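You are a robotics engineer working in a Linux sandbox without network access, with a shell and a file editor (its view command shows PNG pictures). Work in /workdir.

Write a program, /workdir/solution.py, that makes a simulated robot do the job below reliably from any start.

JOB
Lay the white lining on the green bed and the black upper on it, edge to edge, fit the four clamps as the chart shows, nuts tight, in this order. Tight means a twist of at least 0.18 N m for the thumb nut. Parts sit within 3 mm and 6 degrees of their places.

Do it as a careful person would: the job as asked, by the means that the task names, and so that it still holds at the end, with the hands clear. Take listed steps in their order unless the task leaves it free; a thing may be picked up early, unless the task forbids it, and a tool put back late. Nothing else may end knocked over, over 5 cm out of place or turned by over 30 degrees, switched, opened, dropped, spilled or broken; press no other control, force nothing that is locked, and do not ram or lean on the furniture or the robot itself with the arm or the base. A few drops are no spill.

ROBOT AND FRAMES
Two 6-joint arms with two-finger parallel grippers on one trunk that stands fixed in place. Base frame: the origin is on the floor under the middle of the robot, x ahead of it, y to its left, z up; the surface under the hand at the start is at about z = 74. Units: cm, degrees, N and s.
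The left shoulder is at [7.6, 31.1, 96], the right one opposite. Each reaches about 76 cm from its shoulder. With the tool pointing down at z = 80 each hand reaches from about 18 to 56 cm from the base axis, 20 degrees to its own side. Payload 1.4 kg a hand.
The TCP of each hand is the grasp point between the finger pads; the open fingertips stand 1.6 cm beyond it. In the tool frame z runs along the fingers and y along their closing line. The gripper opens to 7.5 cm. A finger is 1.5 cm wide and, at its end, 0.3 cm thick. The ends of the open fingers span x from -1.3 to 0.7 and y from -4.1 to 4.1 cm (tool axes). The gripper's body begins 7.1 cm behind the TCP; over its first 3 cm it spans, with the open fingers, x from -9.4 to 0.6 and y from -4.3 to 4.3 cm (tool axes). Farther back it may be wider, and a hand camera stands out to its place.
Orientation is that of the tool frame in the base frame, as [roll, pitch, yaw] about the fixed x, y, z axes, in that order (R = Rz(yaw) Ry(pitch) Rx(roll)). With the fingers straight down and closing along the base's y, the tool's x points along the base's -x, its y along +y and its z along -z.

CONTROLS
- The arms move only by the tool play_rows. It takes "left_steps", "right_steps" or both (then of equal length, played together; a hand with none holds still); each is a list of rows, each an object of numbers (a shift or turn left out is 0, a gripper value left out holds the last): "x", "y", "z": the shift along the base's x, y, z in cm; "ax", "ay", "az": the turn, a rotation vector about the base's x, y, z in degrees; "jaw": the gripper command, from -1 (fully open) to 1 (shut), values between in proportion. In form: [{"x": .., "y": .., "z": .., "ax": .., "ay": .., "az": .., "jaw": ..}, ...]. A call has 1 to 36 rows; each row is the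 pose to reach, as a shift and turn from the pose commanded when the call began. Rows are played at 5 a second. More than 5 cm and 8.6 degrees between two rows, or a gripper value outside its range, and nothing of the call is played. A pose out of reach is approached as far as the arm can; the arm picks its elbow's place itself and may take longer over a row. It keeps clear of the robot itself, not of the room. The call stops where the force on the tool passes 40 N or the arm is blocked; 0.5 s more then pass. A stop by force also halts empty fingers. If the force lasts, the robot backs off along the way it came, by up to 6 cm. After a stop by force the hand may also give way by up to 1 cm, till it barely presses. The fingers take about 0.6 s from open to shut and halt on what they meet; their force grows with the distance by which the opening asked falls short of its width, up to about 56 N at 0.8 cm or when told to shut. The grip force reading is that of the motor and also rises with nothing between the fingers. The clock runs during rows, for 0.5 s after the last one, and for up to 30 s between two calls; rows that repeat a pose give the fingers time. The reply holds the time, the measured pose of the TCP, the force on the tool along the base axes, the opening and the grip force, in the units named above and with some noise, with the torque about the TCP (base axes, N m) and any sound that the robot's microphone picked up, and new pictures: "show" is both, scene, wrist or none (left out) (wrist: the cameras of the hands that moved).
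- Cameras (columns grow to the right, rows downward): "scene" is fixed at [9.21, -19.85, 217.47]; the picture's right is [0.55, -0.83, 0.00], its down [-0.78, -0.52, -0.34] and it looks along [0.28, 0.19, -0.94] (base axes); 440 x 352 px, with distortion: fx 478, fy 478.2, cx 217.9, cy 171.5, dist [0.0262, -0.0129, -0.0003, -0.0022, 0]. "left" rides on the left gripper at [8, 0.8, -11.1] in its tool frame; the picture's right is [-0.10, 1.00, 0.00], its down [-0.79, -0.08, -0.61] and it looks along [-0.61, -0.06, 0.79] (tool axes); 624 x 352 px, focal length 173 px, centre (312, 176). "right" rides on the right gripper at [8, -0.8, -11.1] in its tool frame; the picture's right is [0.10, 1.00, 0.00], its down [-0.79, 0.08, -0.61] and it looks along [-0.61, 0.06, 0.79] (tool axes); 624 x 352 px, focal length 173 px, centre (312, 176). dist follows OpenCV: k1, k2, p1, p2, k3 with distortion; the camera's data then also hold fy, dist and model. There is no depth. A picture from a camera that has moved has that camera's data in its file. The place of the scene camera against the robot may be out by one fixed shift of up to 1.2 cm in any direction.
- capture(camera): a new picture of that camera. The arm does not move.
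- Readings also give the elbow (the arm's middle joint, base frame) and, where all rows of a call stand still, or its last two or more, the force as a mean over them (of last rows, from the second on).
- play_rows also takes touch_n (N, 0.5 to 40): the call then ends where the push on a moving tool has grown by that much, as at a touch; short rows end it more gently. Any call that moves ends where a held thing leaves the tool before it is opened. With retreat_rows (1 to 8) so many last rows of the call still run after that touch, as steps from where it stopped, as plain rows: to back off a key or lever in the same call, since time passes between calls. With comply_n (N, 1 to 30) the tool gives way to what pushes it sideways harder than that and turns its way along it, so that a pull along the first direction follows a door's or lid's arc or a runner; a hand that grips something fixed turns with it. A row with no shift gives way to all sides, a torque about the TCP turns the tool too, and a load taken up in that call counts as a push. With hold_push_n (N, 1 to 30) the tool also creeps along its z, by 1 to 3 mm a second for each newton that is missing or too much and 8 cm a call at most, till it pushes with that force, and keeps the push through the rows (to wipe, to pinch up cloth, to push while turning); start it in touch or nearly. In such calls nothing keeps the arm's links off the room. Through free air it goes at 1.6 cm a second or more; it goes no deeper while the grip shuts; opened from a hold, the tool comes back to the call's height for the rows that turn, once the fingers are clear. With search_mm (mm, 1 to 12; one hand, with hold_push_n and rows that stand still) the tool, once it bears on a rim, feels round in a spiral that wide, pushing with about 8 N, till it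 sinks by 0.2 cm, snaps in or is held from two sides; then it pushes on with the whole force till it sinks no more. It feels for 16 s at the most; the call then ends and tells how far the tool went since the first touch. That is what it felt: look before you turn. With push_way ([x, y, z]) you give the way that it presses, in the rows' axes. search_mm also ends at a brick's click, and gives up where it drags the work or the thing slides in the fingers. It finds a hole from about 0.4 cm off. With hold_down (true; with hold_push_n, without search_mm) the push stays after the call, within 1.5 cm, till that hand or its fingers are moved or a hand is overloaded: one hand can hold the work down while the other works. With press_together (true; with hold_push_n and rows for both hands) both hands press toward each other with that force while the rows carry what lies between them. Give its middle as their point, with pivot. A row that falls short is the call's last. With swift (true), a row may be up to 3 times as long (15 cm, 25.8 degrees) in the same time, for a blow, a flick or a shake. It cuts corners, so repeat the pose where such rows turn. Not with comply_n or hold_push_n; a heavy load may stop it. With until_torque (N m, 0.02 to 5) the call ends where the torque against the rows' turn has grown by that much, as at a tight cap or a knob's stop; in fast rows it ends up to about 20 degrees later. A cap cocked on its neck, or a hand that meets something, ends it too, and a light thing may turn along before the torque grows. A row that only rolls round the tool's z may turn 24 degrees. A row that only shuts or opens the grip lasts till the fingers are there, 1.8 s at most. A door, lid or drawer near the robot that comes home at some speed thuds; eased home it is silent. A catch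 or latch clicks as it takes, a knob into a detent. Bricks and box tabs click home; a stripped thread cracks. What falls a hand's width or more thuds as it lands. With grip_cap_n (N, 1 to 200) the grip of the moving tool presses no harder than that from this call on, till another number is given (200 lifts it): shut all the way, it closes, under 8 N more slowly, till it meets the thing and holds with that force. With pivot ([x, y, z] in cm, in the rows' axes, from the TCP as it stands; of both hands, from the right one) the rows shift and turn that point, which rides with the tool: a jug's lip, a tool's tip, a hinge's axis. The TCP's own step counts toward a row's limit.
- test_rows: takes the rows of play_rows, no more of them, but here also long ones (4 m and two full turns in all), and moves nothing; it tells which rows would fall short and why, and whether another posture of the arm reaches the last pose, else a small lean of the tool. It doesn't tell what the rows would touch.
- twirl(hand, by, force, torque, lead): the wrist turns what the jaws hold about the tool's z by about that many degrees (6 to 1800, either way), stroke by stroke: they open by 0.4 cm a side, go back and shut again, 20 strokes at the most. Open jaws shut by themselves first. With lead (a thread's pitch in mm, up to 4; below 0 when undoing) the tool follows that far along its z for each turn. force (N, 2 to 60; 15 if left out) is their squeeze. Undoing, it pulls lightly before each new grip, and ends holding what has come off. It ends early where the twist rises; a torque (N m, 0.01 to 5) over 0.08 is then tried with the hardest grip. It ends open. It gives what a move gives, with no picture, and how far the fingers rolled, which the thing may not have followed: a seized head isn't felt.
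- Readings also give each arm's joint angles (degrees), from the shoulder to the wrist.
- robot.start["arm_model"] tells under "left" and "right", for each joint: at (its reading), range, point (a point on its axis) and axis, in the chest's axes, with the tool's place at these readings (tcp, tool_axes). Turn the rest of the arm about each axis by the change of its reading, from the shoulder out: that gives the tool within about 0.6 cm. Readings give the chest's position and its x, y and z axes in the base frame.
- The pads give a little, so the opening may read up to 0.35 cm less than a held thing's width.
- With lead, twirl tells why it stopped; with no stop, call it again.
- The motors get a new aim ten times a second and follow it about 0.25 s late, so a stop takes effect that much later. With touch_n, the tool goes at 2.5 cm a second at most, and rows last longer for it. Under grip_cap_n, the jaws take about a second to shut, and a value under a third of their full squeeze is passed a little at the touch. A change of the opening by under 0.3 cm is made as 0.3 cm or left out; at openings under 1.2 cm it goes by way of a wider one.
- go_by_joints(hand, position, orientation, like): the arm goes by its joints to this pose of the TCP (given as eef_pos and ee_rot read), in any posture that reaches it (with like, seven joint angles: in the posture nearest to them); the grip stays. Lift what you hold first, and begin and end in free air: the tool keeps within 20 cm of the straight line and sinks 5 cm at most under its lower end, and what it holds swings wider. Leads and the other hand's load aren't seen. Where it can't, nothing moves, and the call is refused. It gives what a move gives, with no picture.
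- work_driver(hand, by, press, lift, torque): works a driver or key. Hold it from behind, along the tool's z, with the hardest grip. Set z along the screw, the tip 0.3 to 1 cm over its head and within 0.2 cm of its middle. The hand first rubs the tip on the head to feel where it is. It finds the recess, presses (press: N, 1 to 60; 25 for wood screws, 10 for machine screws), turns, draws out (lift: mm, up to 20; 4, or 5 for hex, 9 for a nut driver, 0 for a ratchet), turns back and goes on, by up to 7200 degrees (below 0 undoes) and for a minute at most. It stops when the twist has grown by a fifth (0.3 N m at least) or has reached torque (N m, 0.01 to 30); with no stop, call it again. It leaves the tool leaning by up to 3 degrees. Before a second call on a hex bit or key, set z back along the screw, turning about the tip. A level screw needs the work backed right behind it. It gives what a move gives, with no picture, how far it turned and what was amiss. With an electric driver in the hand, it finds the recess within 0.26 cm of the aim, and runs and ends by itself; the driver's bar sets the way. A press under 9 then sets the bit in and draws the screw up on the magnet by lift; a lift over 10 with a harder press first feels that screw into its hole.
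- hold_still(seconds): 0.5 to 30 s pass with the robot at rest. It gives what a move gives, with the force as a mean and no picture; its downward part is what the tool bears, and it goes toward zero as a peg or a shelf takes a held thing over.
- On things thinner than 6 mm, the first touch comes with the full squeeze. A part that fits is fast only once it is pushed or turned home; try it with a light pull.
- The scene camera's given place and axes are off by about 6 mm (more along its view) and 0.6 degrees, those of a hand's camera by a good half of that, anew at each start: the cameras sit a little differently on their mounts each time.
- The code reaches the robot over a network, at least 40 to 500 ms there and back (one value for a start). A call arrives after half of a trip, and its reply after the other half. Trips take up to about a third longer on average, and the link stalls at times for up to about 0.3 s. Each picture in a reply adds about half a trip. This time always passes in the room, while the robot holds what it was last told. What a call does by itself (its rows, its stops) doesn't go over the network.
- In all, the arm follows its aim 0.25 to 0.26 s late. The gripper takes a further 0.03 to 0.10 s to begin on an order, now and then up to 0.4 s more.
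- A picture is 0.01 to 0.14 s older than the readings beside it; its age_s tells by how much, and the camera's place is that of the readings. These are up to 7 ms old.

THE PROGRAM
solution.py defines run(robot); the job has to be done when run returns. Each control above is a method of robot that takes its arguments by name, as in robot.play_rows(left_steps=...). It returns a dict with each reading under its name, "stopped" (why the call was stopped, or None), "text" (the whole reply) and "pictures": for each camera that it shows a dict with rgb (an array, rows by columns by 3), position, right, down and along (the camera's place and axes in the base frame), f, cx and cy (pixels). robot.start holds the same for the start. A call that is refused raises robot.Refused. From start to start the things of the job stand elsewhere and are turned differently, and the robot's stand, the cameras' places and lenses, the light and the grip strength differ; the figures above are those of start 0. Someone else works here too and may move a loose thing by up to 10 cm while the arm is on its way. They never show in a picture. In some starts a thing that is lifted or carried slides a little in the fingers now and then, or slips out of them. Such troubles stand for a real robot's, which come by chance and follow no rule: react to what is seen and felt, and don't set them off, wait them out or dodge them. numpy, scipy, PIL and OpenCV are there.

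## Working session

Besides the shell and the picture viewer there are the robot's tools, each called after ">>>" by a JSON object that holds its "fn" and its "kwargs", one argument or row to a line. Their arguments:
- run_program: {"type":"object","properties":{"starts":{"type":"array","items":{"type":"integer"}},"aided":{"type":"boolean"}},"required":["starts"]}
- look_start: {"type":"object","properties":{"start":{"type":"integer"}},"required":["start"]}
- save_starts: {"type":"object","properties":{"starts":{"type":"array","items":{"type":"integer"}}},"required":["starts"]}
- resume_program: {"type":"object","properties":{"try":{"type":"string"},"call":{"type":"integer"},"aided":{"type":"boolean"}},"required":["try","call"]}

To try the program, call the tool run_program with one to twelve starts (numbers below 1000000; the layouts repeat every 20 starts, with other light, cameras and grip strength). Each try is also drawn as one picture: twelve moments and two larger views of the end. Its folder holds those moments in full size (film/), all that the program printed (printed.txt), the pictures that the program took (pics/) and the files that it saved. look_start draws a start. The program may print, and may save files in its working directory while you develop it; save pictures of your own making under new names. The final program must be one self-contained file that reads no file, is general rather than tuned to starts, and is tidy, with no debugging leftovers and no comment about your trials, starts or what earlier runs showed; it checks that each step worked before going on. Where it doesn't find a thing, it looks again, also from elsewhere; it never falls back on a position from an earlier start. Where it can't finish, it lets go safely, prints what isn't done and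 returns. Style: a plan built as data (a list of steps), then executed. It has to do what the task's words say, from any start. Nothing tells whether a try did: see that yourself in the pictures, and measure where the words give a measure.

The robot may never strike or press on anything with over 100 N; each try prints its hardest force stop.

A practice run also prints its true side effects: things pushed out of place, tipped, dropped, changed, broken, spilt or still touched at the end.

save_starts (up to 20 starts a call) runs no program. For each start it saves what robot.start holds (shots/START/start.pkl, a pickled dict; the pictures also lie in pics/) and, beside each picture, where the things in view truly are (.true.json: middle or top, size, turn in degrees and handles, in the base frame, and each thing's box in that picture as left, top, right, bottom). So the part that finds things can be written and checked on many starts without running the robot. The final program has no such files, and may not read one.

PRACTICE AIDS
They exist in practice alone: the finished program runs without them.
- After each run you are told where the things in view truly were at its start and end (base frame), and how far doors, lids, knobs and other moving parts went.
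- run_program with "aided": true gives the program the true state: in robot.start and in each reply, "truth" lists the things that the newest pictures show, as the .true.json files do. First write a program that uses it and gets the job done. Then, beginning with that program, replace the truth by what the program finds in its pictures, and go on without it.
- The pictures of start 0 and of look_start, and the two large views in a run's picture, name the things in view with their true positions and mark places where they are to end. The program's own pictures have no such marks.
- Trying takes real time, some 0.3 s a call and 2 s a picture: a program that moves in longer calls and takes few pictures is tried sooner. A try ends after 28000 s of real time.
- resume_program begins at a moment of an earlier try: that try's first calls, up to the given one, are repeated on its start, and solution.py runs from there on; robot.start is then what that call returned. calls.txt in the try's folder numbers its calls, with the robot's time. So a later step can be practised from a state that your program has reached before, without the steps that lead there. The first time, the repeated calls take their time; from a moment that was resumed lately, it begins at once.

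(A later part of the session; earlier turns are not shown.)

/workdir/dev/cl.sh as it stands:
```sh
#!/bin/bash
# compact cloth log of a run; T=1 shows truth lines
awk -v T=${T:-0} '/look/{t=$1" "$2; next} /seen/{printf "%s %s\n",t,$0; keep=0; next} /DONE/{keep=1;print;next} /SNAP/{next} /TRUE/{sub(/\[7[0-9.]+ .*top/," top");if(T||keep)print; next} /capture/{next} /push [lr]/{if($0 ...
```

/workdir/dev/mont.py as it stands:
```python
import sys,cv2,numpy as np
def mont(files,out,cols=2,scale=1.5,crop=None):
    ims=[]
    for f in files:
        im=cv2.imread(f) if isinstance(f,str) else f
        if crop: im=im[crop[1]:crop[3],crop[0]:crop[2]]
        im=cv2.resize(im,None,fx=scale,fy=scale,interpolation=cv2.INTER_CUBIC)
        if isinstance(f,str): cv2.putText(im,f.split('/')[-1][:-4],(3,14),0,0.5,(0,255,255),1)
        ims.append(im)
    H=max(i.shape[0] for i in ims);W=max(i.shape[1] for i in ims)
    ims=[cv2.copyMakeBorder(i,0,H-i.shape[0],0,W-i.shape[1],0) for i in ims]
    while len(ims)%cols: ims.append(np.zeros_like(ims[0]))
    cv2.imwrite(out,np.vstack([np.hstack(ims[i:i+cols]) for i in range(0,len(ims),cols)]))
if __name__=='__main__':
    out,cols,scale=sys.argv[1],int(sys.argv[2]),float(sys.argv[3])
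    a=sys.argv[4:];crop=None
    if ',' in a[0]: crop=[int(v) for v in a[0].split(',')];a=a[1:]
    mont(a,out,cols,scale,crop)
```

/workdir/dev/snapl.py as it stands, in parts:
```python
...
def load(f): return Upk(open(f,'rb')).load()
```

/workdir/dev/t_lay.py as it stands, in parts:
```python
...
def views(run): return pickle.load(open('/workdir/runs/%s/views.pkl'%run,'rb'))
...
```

>>> {"fn": "run_program", "kwargs": {
  "starts": [2,3,9,13,19,0],
  "aided": true
}}

```text
start 2: the program ran to its end; ended at 235 s after 119 calls; force stops 0; side effects: junior upper is still touched; picture: runs/062_start2/film.png
truly, at the start (base frame, cm): junior lining middle [40.2, 21.0, 74.1], its own corners [[48.5, 10.1, 74.1], [48.5, 31.9, 74.1], [30.4, 25.8, 74.1], [30.4, 16.2, 74.1]], 100% lying open; junior upper middle [40.2, -42.0, 74.2], its own corners [[48.5, -52.9, 74.2], [48.5, -31.1, 74.2], [30.4, -37.2, 74.2], [30.4, -46.8, 74.2]], 100% lying open; finger clamp middle [59.7, -0.6, 74.8], turned -104.0 degrees; finger clamp middle [53.9, 18.8, 74.8], turned 162.0 degrees; finger clamp middle [74.8, 23.6, 74.8], turned 68.0 degrees; finger clamp middle [58.4, 11.9, 74.8], turned 11.0 degrees; thumb nut middle [69.1, -46.5, 74.7], turned 69.0 degrees; thumb nut middle [55.6, -29.5, 74.7], turned -82.0 degrees; thumb nut middle [54.4, -52.5, 74.7], turned 59.0 degrees; thumb nut middle [59.7, -22.3, 74.7], turned -123.0 degrees
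truly, at the end (base frame, cm): junior lining middle [43.8, -10.6, 75.2], its own corners [[51.9, -21.4, 75.2], [52.4, -0.2, 75.2], [34.2, -5.6, 75.3], [33.9, -15.1, 75.3]], 100% lying open; junior upper middle [50.9, -36.4, 84.5], its own corners [[52.8, -46.3, 77.0], [47.6, -27.5, 75.8], [45.9, -34.0, 89.5], [48.8, -39.9, 89.0]], 30% lying open; finger clamp middle [59.7, -0.6, 74.8], turned -104.0 degrees; finger clamp middle [53.9, 18.8, 74.8], turned 162.0 degrees; finger clamp middle [74.8, 23.6, 74.8], turned 68.0 degrees; finger clamp middle [58.4, 11.9, 74.8], turned 11.0 degrees; thumb nut middle [69.1, -46.5, 74.7], turned 69.0 degrees; thumb nut middle [55.6, -29.5, 74.7], turned -82.0 degrees; thumb nut middle [54.4, -52.5, 74.7], turned 59.0 degrees; thumb nut middle [59.7, -22.3, 74.7], turned -123.0 degrees; side pad middle [54.5, -63.5, 74.4], turned -90.0 degrees; left insole middle [39.3, -63.7, 75.2], turned -90.0 degrees; insole rest middle [39.3, -63.7, 74.5], turned -90.0 degrees; ball pad middle [54.5, -69.0, 74.4], turned -90.0 degrees; shank middle [60.7, -69.0, 75.2], turned 0.0 degrees; shank rest middle [60.7, -69.0, 74.5], turned -90.0 degrees

start 3: the program ran to its end; ended at 1166 s after 428 calls; force stops 0; side effects: none; picture: runs/062_start3/film.png
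truly, at the start (base frame, cm): junior lining middle [40.2, 31.0, 74.1], its own corners [[48.5, 20.1, 74.1], [48.5, 41.9, 74.1], [30.4, 35.8, 74.1], [30.4, 26.2, 74.1]], 100% lying open; junior upper middle [40.2, -32.0, 74.2], its own corners [[48.5, -42.9, 74.2], [48.5, -21.1, 74.2], [30.4, -27.2, 74.2], [30.4, -36.8, 74.2]], 100% lying open; finger clamp middle [58.0, 8.2, 74.8], turned 61.0 degrees; finger clamp middle [52.8, 32.3, 74.8], turned 101.0 degrees; finger clamp middle [76.4, 34.3, 74.8], turned -61.0 degrees; finger clamp middle [62.8, 34.7, 74.8], turned -92.0 degrees; thumb nut middle [38.6, -46.8, 74.7], turned -60.0 degrees; thumb nut middle [58.1, -18.2, 74.7], turned -63.0 degrees; thumb nut middle [59.8, -31.9, 74.7], turned -108.0 degrees; thumb nut middle [54.5, -37.0, 74.7], turned 166.0 degrees; left insole middle [39.3, -53.7, 75.2], turned -90.0 degrees; side pad middle [54.5, -53.5, 74.4], turned -90.0 degrees
truly, at the end (base frame, cm): junior lining middle [43.8, -0.1, 75.3], its own corners [[51.9, -11.2, 75.2], [51.8, 10.8, 75.2], [33.9, 4.4, 75.2], [38.7, -1.7, 75.3]], 100% lying open; junior upper middle [43.8, -0.5, 75.6], its own corners [[52.2, -11.3, 75.5], [51.9, 10.6, 75.5], [34.0, 4.0, 75.5], [34.2, -5.1, 75.4]], 100% lying open; finger clamp middle [45.8, -12.0, 75.6], turned -100.0 degrees; finger clamp middle [45.7, 11.0, 75.6], turned 100.0 degrees; finger clamp middle [33.9, -8.5, 75.6], turned -128.0 degrees; finger clamp middle [33.9, 7.6, 75.6], turned 127.0 degrees; thumb nut middle [33.9, -8.5, 77.1], turned 47.0 degrees; thumb nut middle [45.8, 10.9, 77.1], turned 149.0 degrees; thumb nut middle [45.8, -11.9, 77.1], turned -109.0 degrees; thumb nut middle [33.9, 7.5, 77.1], turned 60.0 degrees; left insole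 middle [39.3, -53.7, 75.2], turned -90.0 degrees; insole rest middle [39.3, -53.7, 74.5], turned -90.0 degrees; left midsole middle [39.3, -63.5, 74.7], turned -90.0 degrees; side pad middle [54.5, -53.5, 74.4], turned -90.0 degrees; ball pad middle [54.5, -59.0, 74.4], turned -90.0 degrees; left outsole middle [39.3, -74.0, 74.5], turned -90.0 degrees

start 9: the program ran to its end; ended at 1124 s after 441 calls; force stops 0; side effects: none; picture: runs/062_start9/film.png
truly, at the start (base frame, cm): junior lining middle [35.2, 31.0, 74.1], its own corners [[43.5, 20.1, 74.1], [43.5, 41.9, 74.1], [25.4, 35.8, 74.1], [25.4, 26.2, 74.1]], 100% lying open; junior upper middle [35.2, -32.0, 74.2], its own corners [[43.5, -42.9, 74.2], [43.5, -21.1, 74.2], [25.4, -27.2, 74.2], [25.4, -36.8, 74.2]], 100% lying open; finger clamp middle [73.6, 35.1, 74.8], turned -17.0 degrees; finger clamp middle [52.3, 24.3, 74.8], turned 68.0 degrees; finger clamp middle [62.3, 30.8, 74.8], turned -13.0 degrees; finger clamp middle [55.2, -0.3, 74.8], turned 108.0 degrees; thumb nut middle [46.5, -19.7, 74.7], turned -112.0 degrees; thumb nut middle [54.7, -12.5, 74.7], turned -142.0 degrees; thumb nut middle [63.7, -32.8, 74.7], turned 15.0 degrees; thumb nut middle [55.8, -18.6, 74.7], turned 140.0 degrees; left insole middle [34.4, -53.6, 75.2], turned -90.0 degrees; left midsole middle [34.4, -63.4, 74.7], turned -90.0 degrees; side pad middle [49.5, -53.5, 74.4], turned -90.0 degrees; ball pad middle [49.5, -59.0, 74.4], turned -90.0 degrees; left outsole middle [34.4, -73.9, 74.5], turned -90.0 degrees; heel cushion middle [49.5, -65.0, 74.4], turned -90.0 degrees
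truly, at the end (base frame, cm): junior lining middle [38.7, -0.3, 75.2], its own corners [[47.0, -11.1, 75.2], [47.0, 10.5, 75.2], [28.9, 4.4, 75.2], [29.0, -5.0, 75.2]], 100% lying open; junior upper middle [38.9, -0.5, 75.5], its own corners [[47.2, -11.4, 75.5], [47.3, 10.4, 75.5], [29.2, 4.3, 75.5], [29.2, -5.2, 75.5]], 100% lying open; finger clamp middle [28.8, -8.6, 75.6], turned -128.0 degrees; finger clamp middle [40.7, 11.0, 75.6], turned 100.0 degrees; finger clamp middle [40.7, -11.9, 75.6], turned -101.0 degrees; finger clamp middle [28.9, 7.6, 75.6], turned 127.0 degrees; thumb nut middle [40.8, 10.9, 77.1], turned 26.0 degrees; thumb nut middle [40.8, -11.9, 77.1], turned -5.0 degrees; thumb nut middle [28.9, 7.5, 77.1], turned -136.0 degrees; thumb nut middle [28.9, -8.5, 77.1], turned -90.0 degrees; left insole middle [34.4, -53.6, 75.2], turned -90.0 degrees; left midsole middle [34.4, -63.4, 74.7], turned -90.0 degrees; side pad middle [49.5, -53.5, 74.4], turned -90.0 degrees; ball pad middle [49.5, -59.0, 74.4], turned -90.0 degrees; left outsole middle [34.4, -73.9, 74.5], turned -90.0 degrees; heel cushion middle [49.5, -65.0, 74.4], turned -90.0 degrees

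start 13: the program ran to its end; ended at 253 s after 118 calls; force stops 0; side effects: junior upper is still touched; picture: runs/062_start13/film.png
truly, at the start (base frame, cm): junior lining middle [35.2, 31.0, 74.1], its own corners [[43.5, 20.1, 74.1], [43.5, 41.9, 74.1], [25.4, 35.8, 74.1], [25.4, 26.2, 74.1]], 100% lying open; junior upper middle [35.2, -32.0, 74.2], its own corners [[43.5, -42.9, 74.2], [43.5, -21.1, 74.2], [25.4, -27.2, 74.2], [25.4, -36.8, 74.2]], 100% lying open; finger clamp middle [61.6, 16.7, 74.8], turned -113.0 degrees; finger clamp middle [51.9, 17.1, 74.8], turned -1.0 degrees; finger clamp middle [49.8, 39.9, 74.8], turned -165.0 degrees; finger clamp middle [68.2, 36.2, 74.8], turned -120.0 degrees; thumb nut middle [54.5, -29.5, 74.7], turned -25.0 degrees; thumb nut middle [54.3, -3.7, 74.7], turned 148.0 degrees; thumb nut middle [55.3, -11.4, 74.7], turned 120.0 degrees; thumb nut middle [45.9, -21.2, 74.7], turned -119.0 degrees; chart middle [71.9, -9.6, 87.3], turned -92.0 degrees
truly, at the end (base frame, cm): junior lining middle [38.8, -0.6, 75.2], its own corners [[46.7, -11.7, 75.2], [47.3, 10.1, 75.2], [29.3, 4.2, 75.2], [29.0, -4.8, 75.4]], 100% lying open; junior upper middle [42.0, -22.3, 84.7], its own corners [[48.9, -25.9, 75.1], [32.8, -18.3, 77.9], [37.7, -23.2, 89.8], [41.6, -27.7, 89.1]], 33% lying open; finger clamp middle [61.6, 16.7, 74.8], turned -113.0 degrees; finger clamp middle [51.9, 17.1, 74.8], turned -1.0 degrees; finger clamp middle [49.8, 39.9, 74.8], turned -165.0 degrees; finger clamp middle [68.2, 36.2, 74.8], turned -120.0 degrees; thumb nut middle [54.5, -29.5, 74.7], turned -25.0 degrees; thumb nut middle [54.3, -3.7, 74.7], turned 148.0 degrees; thumb nut middle [55.3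, -11.4, 74.7], turned 120.0 degrees; thumb nut middle [45.9, -21.2, 74.7], turned -119.0 degrees; left insole middle [34.3, -53.7, 75.2], turned -90.0 degrees; insole rest middle [34.3, -53.7, 74.5], turned -90.0 degrees; chart middle [71.9, -9.6, 87.3], turned -92.0 degrees; side pad middle [49.5, -53.5, 74.4], turned -90.0 degrees; ball pad middle [49.5, -59.0, 74.4], turned -90.0 degrees; shank middle [55.7, -59.0, 75.2], turned 0.0 degrees

start 19: the program ran to its end; ended at 310 s after 168 calls; force stops 0; side effects: none; picture: runs/062_start19/film.png
truly, at the start (base frame, cm): junior lining middle [30.2, 36.0, 74.1], its own corners [[38.5, 25.1, 74.1], [38.5, 46.9, 74.1], [20.4, 40.8, 74.1], [20.4, 31.2, 74.1]], 100% lying open; junior upper middle [30.2, -27.0, 74.2], its own corners [[38.5, -37.9, 74.2], [38.5, -16.1, 74.2], [20.4, -22.2, 74.2], [20.4, -31.8, 74.2]], 100% lying open; finger clamp middle [43.6, 27.4, 74.8], turned -140.0 degrees; finger clamp middle [66.9, 32.5, 74.8], turned 85.0 degrees; finger clamp middle [53.2, 32.0, 74.8], turned 73.0 degrees; finger clamp middle [49.8, 16.8, 74.8], turned -129.0 degrees; thumb nut middle [53.4, -37.0, 74.7], turned -170.0 degrees; thumb nut middle [50.0, -4.0, 74.7], turned -149.0 degrees; thumb nut middle [43.2, -23.2, 74.7], turned 151.0 degrees; thumb nut middle [49.3, -18.6, 74.7], turned -90.0 degrees; left insole middle [29.3, -48.7, 75.2], turned -90.0 degrees; chart middle [66.0, 1.7, 87.3], turned -85.0 degrees; insole rest middle [29.3, -48.7, 74.5], turned -90.0 degrees; side pad middle [44.5, -48.5, 74.4], turned -90.0 degrees
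truly, at the end (base frame, cm): junior lining middle [33.7, 4.6, 75.2], its own corners [[41.9, -6.4, 75.2], [41.4, 15.7, 75.2], [24.0, 8.9, 75.3], [24.1, 0.1, 75.3]], 100% lying open; junior upper middle [31.3, -25.2, 74.3], its own corners [[42.2, -33.8, 74.2], [35.9, -12.3, 74.2], [21.3, -23.4, 74.5], [23.2, -32.0, 74.8]], 100% lying open; finger clamp middle [43.6, 27.4, 74.8], turned -140.0 degrees; finger clamp middle [66.9, 32.5, 74.8], turned 85.0 degrees; finger clamp middle [53.2, 32.0, 74.8], turned 73.0 degrees; finger clamp middle [49.8, 16.8, 74.8], turned -129.0 degrees; thumb nut middle [53.4, -37.0, 74.7], turned -170.0 degrees; thumb nut middle [50.0, -4.0, 74.7], turned -149.0 degrees; thumb nut middle [43.2, -23.2, 74.7], turned 151.0 degrees; thumb nut middle [49.3, -18.6, 74.7], turned -90.0 degrees; left insole middle [29.3, -48.7, 75.2], turned -90.0 degrees; side pad middle [44.5, -48.5, 74.4], turned -90.0 degrees; left midsole middle [29.3, -58.5, 74.7], turned -90.0 degrees; ball pad middle [44.5, -54.0, 74.4], turned -90.0 degrees; shank middle [50.7, -54.0, 75.2], turned 0.0 degrees; shank rest middle [50.7, -54.0, 74.5], turned -90.0 degrees

start 0: the program ran to its end; ended at 1079 s after 469 calls; force stops 0; side effects: none; picture: runs/062_start0/film.png
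truly, at the start (base frame, cm): junior lining middle [40.2, 31.0, 74.1], its own corners [[48.5, 20.1, 74.1], [48.5, 41.9, 74.1], [30.4, 35.8, 74.1], [30.4, 26.2, 74.1]], 100% lying open; junior upper middle [40.2, -32.0, 74.2], its own corners [[48.5, -42.9, 74.2], [48.5, -21.1, 74.2], [30.4, -27.2, 74.2], [30.4, -36.8, 74.2]], 100% lying open; finger clamp middle [55.5, 37.9, 74.8], turned -83.0 degrees; finger clamp middle [68.3, 33.4, 74.8], turned -142.0 degrees; finger clamp middle [62.4, 7.2, 74.8], turned 144.0 degrees; finger clamp middle [54.7, 21.6, 74.8], turned -54.0 degrees; thumb nut middle [55.5, -23.7, 74.7], turned -59.0 degrees; thumb nut middle [59.7, -44.7, 74.7], turned -146.0 degrees; thumb nut middle [64.9, -9.4, 74.7], turned -104.0 degrees; thumb nut middle [52.1, -35.3, 74.7], turned 144.0 degrees
truly, at the end (base frame, cm): junior lining middle [43.7, -0.4, 75.2], its own corners [[51.9, -11.4, 75.2], [51.8, 10.7, 75.2], [33.9, 4.0, 75.2], [34.0, -5.0, 75.2]], 100% lying open; junior upper middle [43.8, -0.6, 75.5], its own corners [[52.2, -11.5, 75.5], [51.7, 10.6, 75.5], [34.0, 3.8, 75.5], [34.1, -5.4, 75.5]], 100% lying open; finger clamp middle [45.7, 11.1, 75.6], turned 101.0 degrees; finger clamp middle [33.8, -8.6, 75.6], turned -127.0 degrees; finger clamp middle [33.9, 7.5, 75.6], turned 127.0 degrees; finger clamp middle [45.7, -12.0, 75.6], turned -100.0 degrees; thumb nut middle [45.8, 10.9, 77.1], turned 148.0 degrees; thumb nut middle [33.9, 7.5, 77.1], turned 68.0 degrees; thumb nut middle [33.9, -8.5, 77.1], turned -20.0 degrees; thumb nut middle [45.8, -11.9, 77.1], turned -176.0 degrees; left insole middle [39.4, -53.6, 75.2], turned -90.0 degrees; insole rest middle [39.3, -53.7, 74.5], turned -90.0 degrees; left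 midsole middle [39.4, -63.4, 74.7], turned -90.0 degrees; side pad middle [54.5, -53.5, 74.4], turned -90.0 degrees; ball pad middle [54.5, -59.0, 74.4], turned -90.0 degrees; left outsole middle [39.4, -73.9, 74.5], turned -90.0 degrees
```

```bash
cd /workdir; cat dev/cl2.sh; for s in 2 13 19; do dev/cl2.sh runs/062_start$s | tail -22 | cut -c1-170; tail -5 runs/062_start$s/out.txt | cut -c1-150; done
```

```text
#!/bin/bash
# very compact cloth log: truth lines only when they change
T=1 W=200 dev/cl.sh $1 | sed '/DONE.*lay the upper/q' | awk '/TRUE/{k=$2; if(last[k]==$0)next; last[k]=$0} {print}' | sed 's/TRUE //; s/open 1.0 //; s/[][]//g; s/, / /g; s/ t[0-9]* / /; s/ w[0-9]* / /; s/0\././g' | grep -v "calibrate\|find the"
 ~~~~~~~~~~^^^^^^^^^^^^^^^
 File "solution.py" line 2366 in experiment
 action(b,*arguments);out('DONE',stamp(),name)
 ~~~~~~^^^^^^^^^^^^^^
 File "solution.py" line 2186 in lay
 Layer(bench cloth).run()
 ~~~~~~~~~~~~~~~~~~~~~~~^^
 File "solution.py" line 1653 in run
 and self.put_down(origin fussy)):
 ~~~~~~~~~~~~~^^^^^^^^^^^^^^^
 File "solution.py" line 2331 in g
 r=f(self,*a,**kw);after(self,r,*a,**kw);return r
 File "solution.py" line 1558 in put_down
 stages = self.stages(aim)
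 File "solution.py" line 1528 in stages
 tools.append(self.arm.eased(choicesself.arm.reaches(choices).argmax()))
 ~~~~~~~~~~~~~~^^^^^^^^^^^^^^^^^^^^^^^^^^^^^^^^^^^^^^^^^^^^^
 File "solution.py" line 448 in eased
 raise Trouble("the %s arm can't reach %s" % (self.side tool:3 3.round()))
<run_path>.Trouble: the right arm can't reach  38. -11. 8.

END 119 w484
  File "solution.py", line 448, in eased
    raise Trouble("the %s arm can't reach %s" % (self.side, tool[:3, 3].round()))
<run_path>.Trouble: the right arm can't reach [ 38. -11.  80.]

END 119 t235 w484
 ~~~~~~~~~~^^^^^^^^^^^^^^^
 File "solution.py" line 2366 in experiment
 action(b,*arguments);out('DONE',stamp(),name)
 ~~~~~~^^^^^^^^^^^^^^
 File "solution.py" line 2186 in lay
 Layer(bench cloth).run()
 ~~~~~~~~~~~~~~~~~~~~~~~^^
 File "solution.py" line 1653 in run
 and self.put_down(origin fussy)):
 ~~~~~~~~~~~~~^^^^^^^^^^^^^^^
 File "solution.py" line 2331 in g
 r=f(self,*a,**kw);after(self,r,*a,**kw);return r
 File "solution.py" line 1558 in put_down
 stages = self.stages(aim)
 File "solution.py" line 1528 in stages
 tools.append(self.arm.eased(choicesself.arm.reaches(choices).argmax()))
 ~~~~~~~~~~~~~~^^^^^^^^^^^^^^^^^^^^^^^^^^^^^^^^^^^^^^^^^^^^^
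 File "solution.py" line 448 in eased
 raise Trouble("the %s arm can't reach %s" % (self.side tool:3 3.round()))
<run_path>.Trouble: the right arm can't reach 47. -1. 94.

END 118 w528
  File "solution.py", line 448, in eased
    raise Trouble("the %s arm can't reach %s" % (self.side, tool[:3, 3].round()))
<run_path>.Trouble: the right arm can't reach [47. -1. 94.]

END 118 t252 w528
 action(b,*arguments);out('DONE',stamp(),name)
 ~~~~~~^^^^^^^^^^^^^^
 File "solution.py" line 2186 in lay
 Layer(bench cloth).run()
 ~~~~~~~~~~~~~~~~~~~~~~~^^
 File "solution.py" line 1652 in run
 if (self.pinch(origin self.cloth.pushesattempt % len(self.cloth.pushes))
 ~~~~~~~~~~^^^^^^^^^^^^^^^^^^^^^^^^^^^^^^^^^^^^^^^^^^^^^^^^^^^^^^^^^^^^^
 File "solution.py" line 1503 in pinch
 self.rig.go(arm self.hand(frame x 3) self.hand(frame x .6) gap=PINCH_GAP)
 ~~~~~~~~~~~^^^^^^^^^^^^^^^^^^^^^^^^^^^^^^^^^^^^^^^^^^^^^^^^^^^^^^^^^^^^^^^^^^^^^^
 File "solution.py" line 1038 in go
 return self.go_both({arm: goals} **options)
 ~~~~~~~~~~~~^^^^^^^^^^^^^^^^^^^^^^^^^
 File "solution.py" line 1029 in go_both
 routes = {arm: self.route(arm poses stride options.get("swift" False))
 ~~~~~~~~~~^^^^^^^^^^^^^^^^^^^^^^^^^^^^^^^^^^^^^^^^^^^^^^^^^
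 File "solution.py" line 1015 in route
 raise Trouble("the %s arm can't reach %s" % (arm.side tool:3 3.round()))
<run_path>.Trouble: the right arm can't reach  25. -27. 81.

END 168 w616
  File "solution.py", line 1015, in route
    raise Trouble("the %s arm can't reach %s" % (arm.side, tool[:3, 3].round()))
<run_path>.Trouble: the right arm can't reach [ 25. -27.  81.]

END 168 t310 w616
```

```bash
cd /workdir; cat dev/xc.py; for s in 2 13 19; do dev/cl2.sh runs/062_start$s | sed '/Traceback/,$d' | cut -c1-170;  done
```

```text
def rel(frame,goal):
    if frame is None: return 'NONE'
    e=place_of(inverse(goal)@frame);return '(%.2f %.2f %.1f)'%(e[0],e[1],e[2]/DEG)
def peek(b,a,tag):
    b.rig.stay(a,show='wrist');say(a,tag);cloth_truth()
def spread(b,a,shift,g0,g1,n,**o):
    aims=[shifted(a.aim,np.array(shift)*(k+1)/n) for k in range(n)]
    rows=[row_to(x,a.aim,g0+(g1-g0)*(k+1)/n) for k,x in enumerate(aims)]
    a.aim=aims[-1];b.rig.read(b.rig.robot.play_rows(**{a.side+'_steps':rows+rows[-1:]},**o))
import os
def variant(first):
    return max(int(d[:3]) for d in os.listdir('/workdir/runs') if d[:3].isdigit() and os.path.exists('/workdir/runs/'+d+'/film.png'))+1-first
_fc=fit_cloth
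def fit_cloth(view,cloth,frame,on_bed,*a,**kw):
    f=_fc(view,cloth,frame,on_bed,*a,**kw)
    if on_bed: out('      seen',cloth.name,rel(f[0],G['bench'].pallet),'' if f[1] is None else 's%.1f'%(f[1]/DEG));cloth_truth()
    return f
_stay=Rig.stay
def stay(self,arm,**o):
    r=_stay(self,arm,**o)
    if 'hold_push_n' in o: say(arm,'push',o,'aim below %.2f'%(arm.read_pose[2,3]-arm.aim[2,3]))
    return r
Rig.stay=stay
22 PINCH l gap .28 22.7 6
27 seen lining (.52 -.57 -4.8) s.4
 lining -.8 -1.4 1.4 -1.2 2.7 -.8 3.1 1.7 top 8.0 open .97 c  1. -.5
30 seen lining (-.24 -.08 -1.1) s.8
 lining -.9 -.4 -.3 -.0 1.7 -.8 2.6 1.8 top 8.0 open .98 c .2 .1
32 LET GO
34 seen lining (-.18 .06 -2.0) s.4
 lining -.6 -.4 -.1 -.1 .1 -.2 -.1 .5 top 76.0 c -.2 -. 
55 SMOOTHED
56 seen lining (-.20 .64 -3.2) s-.4
 lining -.8 .3 .3 -.0 .1 1.0 -.4 1.2 top 75.6 c -.2 .6
61 seen lining (-.12 .65 -3.1) s-.0
 lining -.8 .3 .4 -.0 .1 1.0 -.4 1.2 top 75.6 c -.2 .6
69 seen lining (-.10 .04 -.4) s-.0
 lining -.2 -.0 -.1 -.0 -.0 -.0 -.1 .2 top 75.6 c -.1 -. 
77 seen lining (-.09 .06 -.5) s-.0
84 seen lining (-.06 .05 -.5) s-.0
 lining -.2 -.0 -.1 -.0 -.0 -.1 -.1 .1 top 75.6 c -.1 -. 
89 seen lining (-.03 .02 -.1) s-.0
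 lining -.1 -.0 -.1 -.0 -.0 -.1 -.1 .1 top 75.6 c -.1 -. 
93 SLID cloth
94 seen lining (-.05 .04 -.2) s-.0
 lining -.1 -.0 -.1 -.0 -.0 -.1 -.0 .1 top 75.6 c -.1 -. 
DONE 94 lay the lining
100 PINCH r gap .34 23.1 9
105 seen upper (.40 2.21 14.5) s3.6
 lining -.1 .1 -.1 -.0 -.0 -.1 -.0 .1 top 75.6 c -.1 -. 
 upper 2.7 3.5 -4.1 4.9 5.0 -.5 3.2 1.5 top 81.3 open .95 c 1. 2.1
111 LET GO
117 PINCH r gap .39 21.0 8
22 PINCH l gap .27 22.6 6
27 seen lining (.27 -.65 -8.8) s.8
 lining -2.0 -2.1 1.8 -1.9 2.7 -1.0 3.0 2.0 top 8.0 open .97 c  .8 -.7
31 seen lining (-.04 -.06 -2.2) s1.2
 lining -1.1 -.7 .2 -.0 1.7 -1.1 2.8 1.9 top 79.3 open .98 c .3 .1
35 seen lining (-.27 -.09 -.7) s1.2
 lining -.9 -.6 -.4 .3 1.6 -1.5 2.9 1.7 top 79.8 open .98 c .2 .1
37 LET GO
38 seen lining (-.16 -.05 -1.0) s.8
 lining -.7 -.5 -.2 .1 .1 -.3 -.0 .7 top 76.1 c -.2 -. 
58 SMOOTHED
59 seen lining (-.20 -.93 1.9) s.4
 lining -.1 -.8 -.6 -.5 -.2 -1.4 -.0 -.7 top 75.8 c -.2 -.8
65 seen lining (-.06 -.91 1.9) s.4
 lining -.1 -.8 -.6 -.5 -.2 -1.3 -.0 -.7 top 75.8 c -.2 -.8
73 seen lining (.03 .00 -.4) s.4
 lining -.3 -.2 -.1 .1 .1 -.2 .1 .5 top 75.8 c . .1
75 seen lining (.04 .00 -.5) s.4
81 seen lining (.05 .01 -.3) s.4
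 lining -.2 -.1 -.1 .1 .1 -.2 .1 .4 top 75.8 c . .1
84 seen lining (.03 .01 -.3) s.4
92 SLID cloth
93 seen lining (.05 .02 .2) s.4
 lining -.1 -.1 -.1 .2 .1 -.3 .2 .4 top 75.8 c . .1
DONE 93 lay the lining
99 PINCH r gap .31 23.2 9
104 seen upper NONE 
 lining -.2 -.1 -.2 .2 .1 -.3 .1 .4 top 75.8 c  . -.
 upper 5.4 8.7 -5.3 3.5 5.5 -.9 5.0 .6 top 81.4 open .92 c 1.9 2.7
110 LET GO
116 PINCH r gap .37 21.6 8
22 PINCH l gap .29 19.1 6
27 seen lining (.12 -1.61 -17.7) s1.6
 lining -4.2 -4.1 3.0 -4.4 3.5 -.9 3.4 2.0 top 81.1 open .94 c  .8 -1.6
31 seen lining (.15 -.02 -14.6) s-.0
 lining -2.9 -1.9 .9 -3.4 3.1 -.5 3.6 2.2 top 8.6 open .9 c  .7 -.4
35 seen lining (-1.34 -.28 4.4) s2.4
 lining -1.3 -.5 -3.3 1.1 .5 -2.9 3.6 .9 top 8.9 open .93 c -.7 .1
39 seen lining (-.58 -.17 2.1) s2.4
 lining -1.1 -.8 -2.0 .9 1.2 -2.4 4.1 1.2 top 8.8 open .93 c .1 .1
41 LET GO
42 seen lining (-.05 -.30 3.8) s1.6
 lining -.3 -.3 -1.3 .6 -.0 -1.0 .6 .8 top 77.0 c -.1 .1
 ! 56 play_rows None "left hand out of reach approached as far as the arm can: row 9 (row 9: the arm would meet the robot's body; short by .7 cm and 5.0 degrees)"
 ! 57 play_rows None "left hand out of reach approached as far as the arm can: row 13 (row 13: the arm would meet the robot's body; short by .6 cm and 5.0 degrees)"
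 ! 59 play_rows None "left hand out of reach approached as far as the arm can: row 1 (row 1: the arm would meet the robot's body; short by 2.4 cm and 3.0 degrees)"
 ! 62 play_rows None "left hand out of reach approached as far as the arm can: row 1 (row 1: the arm would meet the robot's body; short by .9 cm and 3.0 degrees)"
65 SMOOTHED
66 seen lining (-.14 -.26 1.9) s-.0
 lining -.0 -.0 -.9 -.0 -.1 -.8 .2 -.0 top 76.1 c -.2 -.1
70 seen lining (-.08 -.33 2.5) s.4
 lining -.0 -.0 -.9 -.0 -.1 -.8 .2 -.0 top 76.1 c -.1 -.1
78 seen lining (-.04 .08 -.9) s.4
 lining -.4 -.2 -.6 -.0 .1 -.3 .1 .6 top 76.1 c -.1 .1
83 seen lining (-.03 .11 -1.0) s.4
 lining -.4 -.2 -.6 .1 .1 -.3 .1 .5 top 76.1 c -.1 .1
90 seen lining (.01 .20 -2.1) s.4
94 seen lining (.15 -.20 3.6) s.4
 lining .1 -.0 -.9 .3 -.0 -.8 .3 .1 top 76.2 c  . -.
97 SLID cloth
98 seen lining (-.04 -.15 1.1) s.4
 lining -.2 -.2 -.8 .1 -.0 -.5 .1 .3 top 76.1 c -.1 -. 
103 seen lining (.04 -.15 1.8) s.4
110 seen lining (-.08 -.02 -.4) s.4
 lining -.4 -.3 -.6 -.0 .1 -.3 .1 .5 top 76.1 c -.1 -. 
116 seen lining (.06 -.10 1.2) s.4
 lining -.2 -.2 -.6 -.0 .1 -.4 .2 .4 top 76.1 c  . -.
123 seen lining (.06 .21 -1.1) s.4
 lining -.2 -.0 -.6 .1 .1 -.4 .2 .5 top 76.1 c . .1
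127 seen lining (.10 .11 .6) s.4
 lining .1 .1 -.7 .3 .1 -.6 .3 .3 top 76.1 c .1 .1
136 SLID cloth
137 seen lining (.07 -.01 1.7) s.4
 lining .1 .1 -.7 .3 .1 -.5 .3 .3 top 76.1 c .1 .1
143 seen lining (.07 .11 .6) s.4
 lining .1 .1 -.7 .3 .1 -.5 .3 .3 top 76.1 c . .1
145 seen lining (.03 .16 -.5) s.4
 lining -.2 -.0 -.7 .2 .1 -.4 .2 .5 top 76.1 c . .1
147 SLID cloth
148 seen lining (-.02 .04 .6) s.4
 lining -.1 -.0 -.7 .2 .1 -.4 .2 .5 top 76.1 c . .1
DONE 148 lay the lining
154 PINCH r gap .38 21.4 9
159 seen upper (.64 1.67 8.6) s3.6
 lining -.2 -.0 -.6 .3 .1 -.4 .2 .4 top 76.1 c . .1
 upper 2.2 2.1 -4.1 3.8 4.4 -.7 3.3 1.7 top 81.1 open .92 c .9 1.4
165 LET GO
```

```bash
cd /workdir; for d in runs/060_* runs/062_*; do echo "$d: $(dev/cl2.sh $d | awk '/PINCH/{printf " | P%s g%s/%s ",$3,$5,$7;p=1} p&&/seen/{printf "%s %s %s %s",$4,$5,$6,$7;p=0}')"; done
```

```text
runs/060_start0:  | Pl g.26/6 (.64 .78 1.6) s-.0 | Pr g.31/9 (.48 1.35 11.1) s3.6 | Pr g.38/8 (.84 .09 4.0) s.8
runs/060_start13:  | Pl g.27/6 (-.38 .12 8.7) s.8 | Pl g.27/7 (.49 -.44 -5.7) s.8 | Pr g.37/9 (1.04 .06 -.0) s.4
runs/060_start19:  | Pl g.26/6 (.58 -.85 -9.9) s-.0 | Pr g.38/9 (1.02 1.22 11.4) s.8 | Pr g.41/8 (.90 .53 4.3) s.8
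runs/060_start2:  | Pl g.84/6  | Pl g.28/7 (.46 -.55 -7.1) s.8
runs/060_start4:  | Pl g.27/6 (.69 -.63 -8.2) s.4 | Pr g.38/9 (.95 .35 4.5) s-.0
runs/060_start5:  | Pl g.27/6 (.36 -.55 -9.2) s.4 | Pr g.4/9 (1.04 -.31 -.7) s.8
runs/062_start0:  | Pl g.26/6 (.20 .34 13.3) s.8 | Pr g.36/9 (.45 1.40 11.8) s3.6 | Pr g.38/8 (.98 .13 4.6) s.8
runs/062_start13:  | Pl g.27/6 (.27 -.65 -8.8) s.8 | Pr g.31/9 NONE    | Pr g.37/8 
runs/062_start19:  | Pl g.29/6 (.12 -1.61 -17.7) s1.6 | Pr g.38/9 (.64 1.67 8.6) s3.6 | Px gself.hand(frame/.6) 
runs/062_start2:  | Pl g.28/6 (.52 -.57 -4.8) s.4 | Pr g.34/9 (.40 2.21 14.5) s3.6 | Pr g.39/8 
runs/062_start3:  | Pl g.24/6 (1.09 -.41 -.4) s-.8 | Pr g.0/9  | Pr g.0/8  | Pr g.37/10 (1.04 -.33 -.5) s.4
runs/062_start9:  | Pl g.25/6 (.48 -1.05 -9.1) s-.0 | Pr g.05/9  | Pr g.36/8 (1.03 .46 2.8) s-.0
```

```bash
cd /workdir; for s in 3 9 0; do echo == $s; dev/cl2.sh runs/062_start$s | cut -c1-130 | grep -v "^[0-9]* seen lining" | awk '/PINCH r/{p=1} p||/LET GO|SMOOTH|SLID/{print; getline; print}' | head -34;  done
```

```text
== 3
32 LET GO
 lining -.6 .4 -.0 -.1 .7 .3 5.5 4.3 top 79.6 open .98 c .3 .7
52 SMOOTHED
 lining -1.1 -.0 .6 .3 .5 1.3 4.9 4.5 top 77.5 c .2 .9
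82 SLID cloth
 lining -.1 -.0 -.3 .4 .1 -.2 4.9 3.5 top 77.5 c .1 .3
89 PINCH r gap .0 3.5 9
98 PINCH r gap .0 28.5 8
107 PINCH r gap .37 2.4 10
112 seen upper (1.04 -.33 -.5) s.4
 lining -.2 -.0 -.3 .4 .1 -.2 4.9 3.5 top 77.5 c .1 .3
 upper .9 -.5 1.1 -.3 4.0 -1.2 3.0 1.1 top 8.1 c  1.6 -.3
116 seen upper (.15 .00 -.1) s.4
 upper .1 -.2 .1 .1 2.9 -.9 2.0 1.4 top 8.1 open .98 c  .6 -. 
119 seen upper (-.01 .23 .2) s.4
 upper -.0 .1 -.2 .3 2.7 -.8 1.9 1.5 top 8.0 open .98 c .5 .2
122 seen upper (-.05 -.06 .6) s.4
 lining -.1 -.0 -.3 .4 -.0 -.2 4.9 3.5 top 77.4 c .1 .3
 upper -.0 -.1 -.3 .1 2.6 -1.0 1.8 1.3 top 79.8 open .99 c  .4 -. 
124 LET GO
125 seen upper (.12 -.12 .8) s.4
 lining -.1 -.0 -.3 .4 -.0 -.2 4.8 3.4 top 76.8 c .1 .3
 upper .2 -.1 -.2 .2 .1 -.5 .3 -.0 top 77.2 c  .1 -.1
132 SMOOTHED
133 seen upper (.09 -.08 1.0) s.4
 lining -.1 .2 -.2 .4 -.0 .1 4.8 3.6 top 76.3 c .1 .4
 upper .2 .1 -.1 .2 .1 -.2 .3 .1 top 76.9 c  .1 -. 
DONE 133 lay the upper
== 9
37 LET GO
 lining -.4 -.2 -.0 .2 .2 -.1 .2 .8 top 76.4 c . .1
60 SMOOTHED
 lining .2 -.4 -.7 -.3 -.3 -1.3 .1 -.8 top 75.9 c -.2 -.7
102 SLID cloth
 lining -.1 .1 -.2 .2 -.0 -.1 .1 .3 top 75.9 c -.1 .1
109 PINCH r gap .05 1.9 9
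118 PINCH r gap .36 24.5 8
123 seen upper (1.03 .46 2.8) s-.0
 upper 1.7 .8 .4 .9 4.4 -.6 3.1 1.3 top 79.8 open .98 c 1.6 .4
127 seen upper (-.07 -.15 .8) s.4
 upper -.0 -.1 -.3 -.0 3.5 -.8 1.8 1.1 top 8.1 open .96 c  .4 -.1
131 seen upper (-.15 -.16 .5) s.4
 upper -.1 -.2 -.4 -.0 3.4 -.9 1.7 1.1 top 79.9 open .98 c  .3 -.2
135 seen upper (.01 .02 -.4) s.8
 upper -.0 -.1 -.1 .1 3.6 -.6 1.9 1.4 top 8.0 open .97 c  .5 -. 
137 LET GO
138 seen upper (.25 -.14 .7) s.4
 lining -.0 .1 -.2 .2 -.0 -.1 .1 .3 top 75.8 c -.1 .1
 upper .2 -.2 -.0 .1 .2 -.3 .3 .2 top 76.2 c  .2 -.1
144 SMOOTHED
145 seen upper (.26 -.12 .6) s.4
 lining -.0 .3 -.0 .1 -.0 .1 .1 .3 top 75.5 c . .2
 upper .2 -.0 .3 -.0 .3 -.0 .3 .1 top 76.0 c  .2 -. 
DONE 145 lay the upper
DONE 145 lay the upper
== 0
43 LET GO
 lining -.6 -.4 -1.2 1.7 1.0 -.6 .4 1.5 top 78.6 c . .5
62 SMOOTHED
 lining .4 .1 -.5 .3 -.0 -.8 .4 -.3 top 75.7 c  . -.1
106 SLID cloth
 lining -.1 .2 -.7 .6 -.2 -.4 -.0 .2 top 75.8 c -.3 .2
120 SLID cloth
DONE 121 lay the lining
127 PINCH r gap .36 22.5 9
131 seen upper (.45 1.40 11.8) s3.6
 upper 2.3 2.2 -3.2 4.0 5.2 -.8 3.2 1.3 top 81.3 open .95 c 1.2 1.4
137 LET GO
143 PINCH r gap .38 23.9 8
148 seen upper (.98 .13 4.6) s.8
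 upper 1.9 .6 -.2 1.0 4.7 -1.1 3.2 1.0 top 8.3 open .99 c 1.6 .1
151 seen upper (.06 .07 1.7) s.8
 upper .3 -.0 -.7 .5 3.9 -.9 2.0 1.3 top 8.3 open .96 c  .5 -.1
155 seen upper (.04 .05 .1) s1.2
 upper -.0 -.2 -.4 .3 3.9 -.7 1.9 1.5 top 8.2 open .96 c  .5 -.1
157 LET GO
158 seen upper (.11 -.14 .7) s.4
 upper .2 -.2 -.3 .2 .2 -.5 .2 -.1 top 76.3 c  .1 -.1
164 SMOOTHED
165 seen upper (.12 -.16 .8) s.4
 lining -.1 -.0 -.2 .3 .1 -.3 .1 .3 top 75.6 c . .1
 upper .2 -.1 -.3 .2 .1 -.5 .2 -.1 top 76.3 c  .1 -.1
DONE 165 lay the upper
DONE 165 lay the upper
```

```bash
cd /workdir; dev/cl2.sh runs/062_start3 | sed -n 1,12p | cut -c1-130; cat > dev/vw.py <<'E'
import sys,pickle,cv2,numpy as np
sys.path.insert(0,'/workdir/dev')
from mont import mont
ims=[]
crop=[int(v) for v in sys.argv[1].split(',')];scale=float(sys.argv[2]);cols=int(sys.argv[3])
for a in sys.argv[4:]:
    run,ns=a.split(':');V=pickle.load(open(f'/workdir/runs/{run}/views.pkl','rb'))
    for n in ns.split(','):
        v=[v for v in V if v['n']==int(n)][-1]
        im=cv2.resize(np.ascontiguousarray(v['pic']['rgb'][crop[1]:crop[3],crop[0]:crop[2],::-1]),None,fx=scale,fy=scale,interpolation=cv2.INTER_CUBIC)
        cv2.putText(im,f'{run} {n}',(3,14),0,0.5,(0,255,255),1);ims.append(im)
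mont(ims,'/tmp/m.png',cols,1)
E
grep " look " runs/062_start3/out.txt | awk '{printf "%s ",$1}' | cut -c1-150;echo; grep " look " runs/062_start0/out.txt | awk '{printf "%s ",$1}' | cut -c1-150
```

```text
22 PINCH l gap .24 19.7 6
26 seen lining (1.09 -.41 -.4) s-.8
 lining .4 -.2 1.2 -.7 2.7 -1.2 7.7 4.2 top 8.0 open .92 c 1.6 .1
30 seen lining (-.19 -.10 1.9) s-1.2
 lining -.4 .5 -.4 -.1 1.3 -1.1 6.2 4.5 top 79.9 open .92 c .3 .5
32 LET GO
33 seen lining (-.08 .22 -.1) s-.8
 lining -.6 .4 -.0 -.1 .7 .3 5.5 4.3 top 79.6 open .98 c .3 .7
52 SMOOTHED
53 seen lining (.06 .84 -4.5) s.4
 lining -1.1 -.0 .6 .3 .5 1.3 4.9 4.5 top 77.5 c .2 .9
58 seen lining (.09 .86 -4.0) s.4
1 1 2 2 4 5 6 7 8 9 11 12 13 14 15 16 17 19 26 30 33 53 58 65 67 70 73 83 84 84 86 93 93 95 102 102 104 112 116 119 122 125 133 134 134 136 142 150 16

1 1 2 2 4 5 6 7 8 9 11 12 13 14 15 16 17 19 26 29 33 37 41 44 63 69 77 85 93 97 107 111 118 121 122 122 124 131 138 138 140 148 151 155 158 165 166 16
```

```bash
cd /workdir; python3 dev/vw.py 190,20,440,250 1.6 4 062_start3:26,33,53,83 062_start0:41,44,63 062_start19:42
```

```text
(no output)
```

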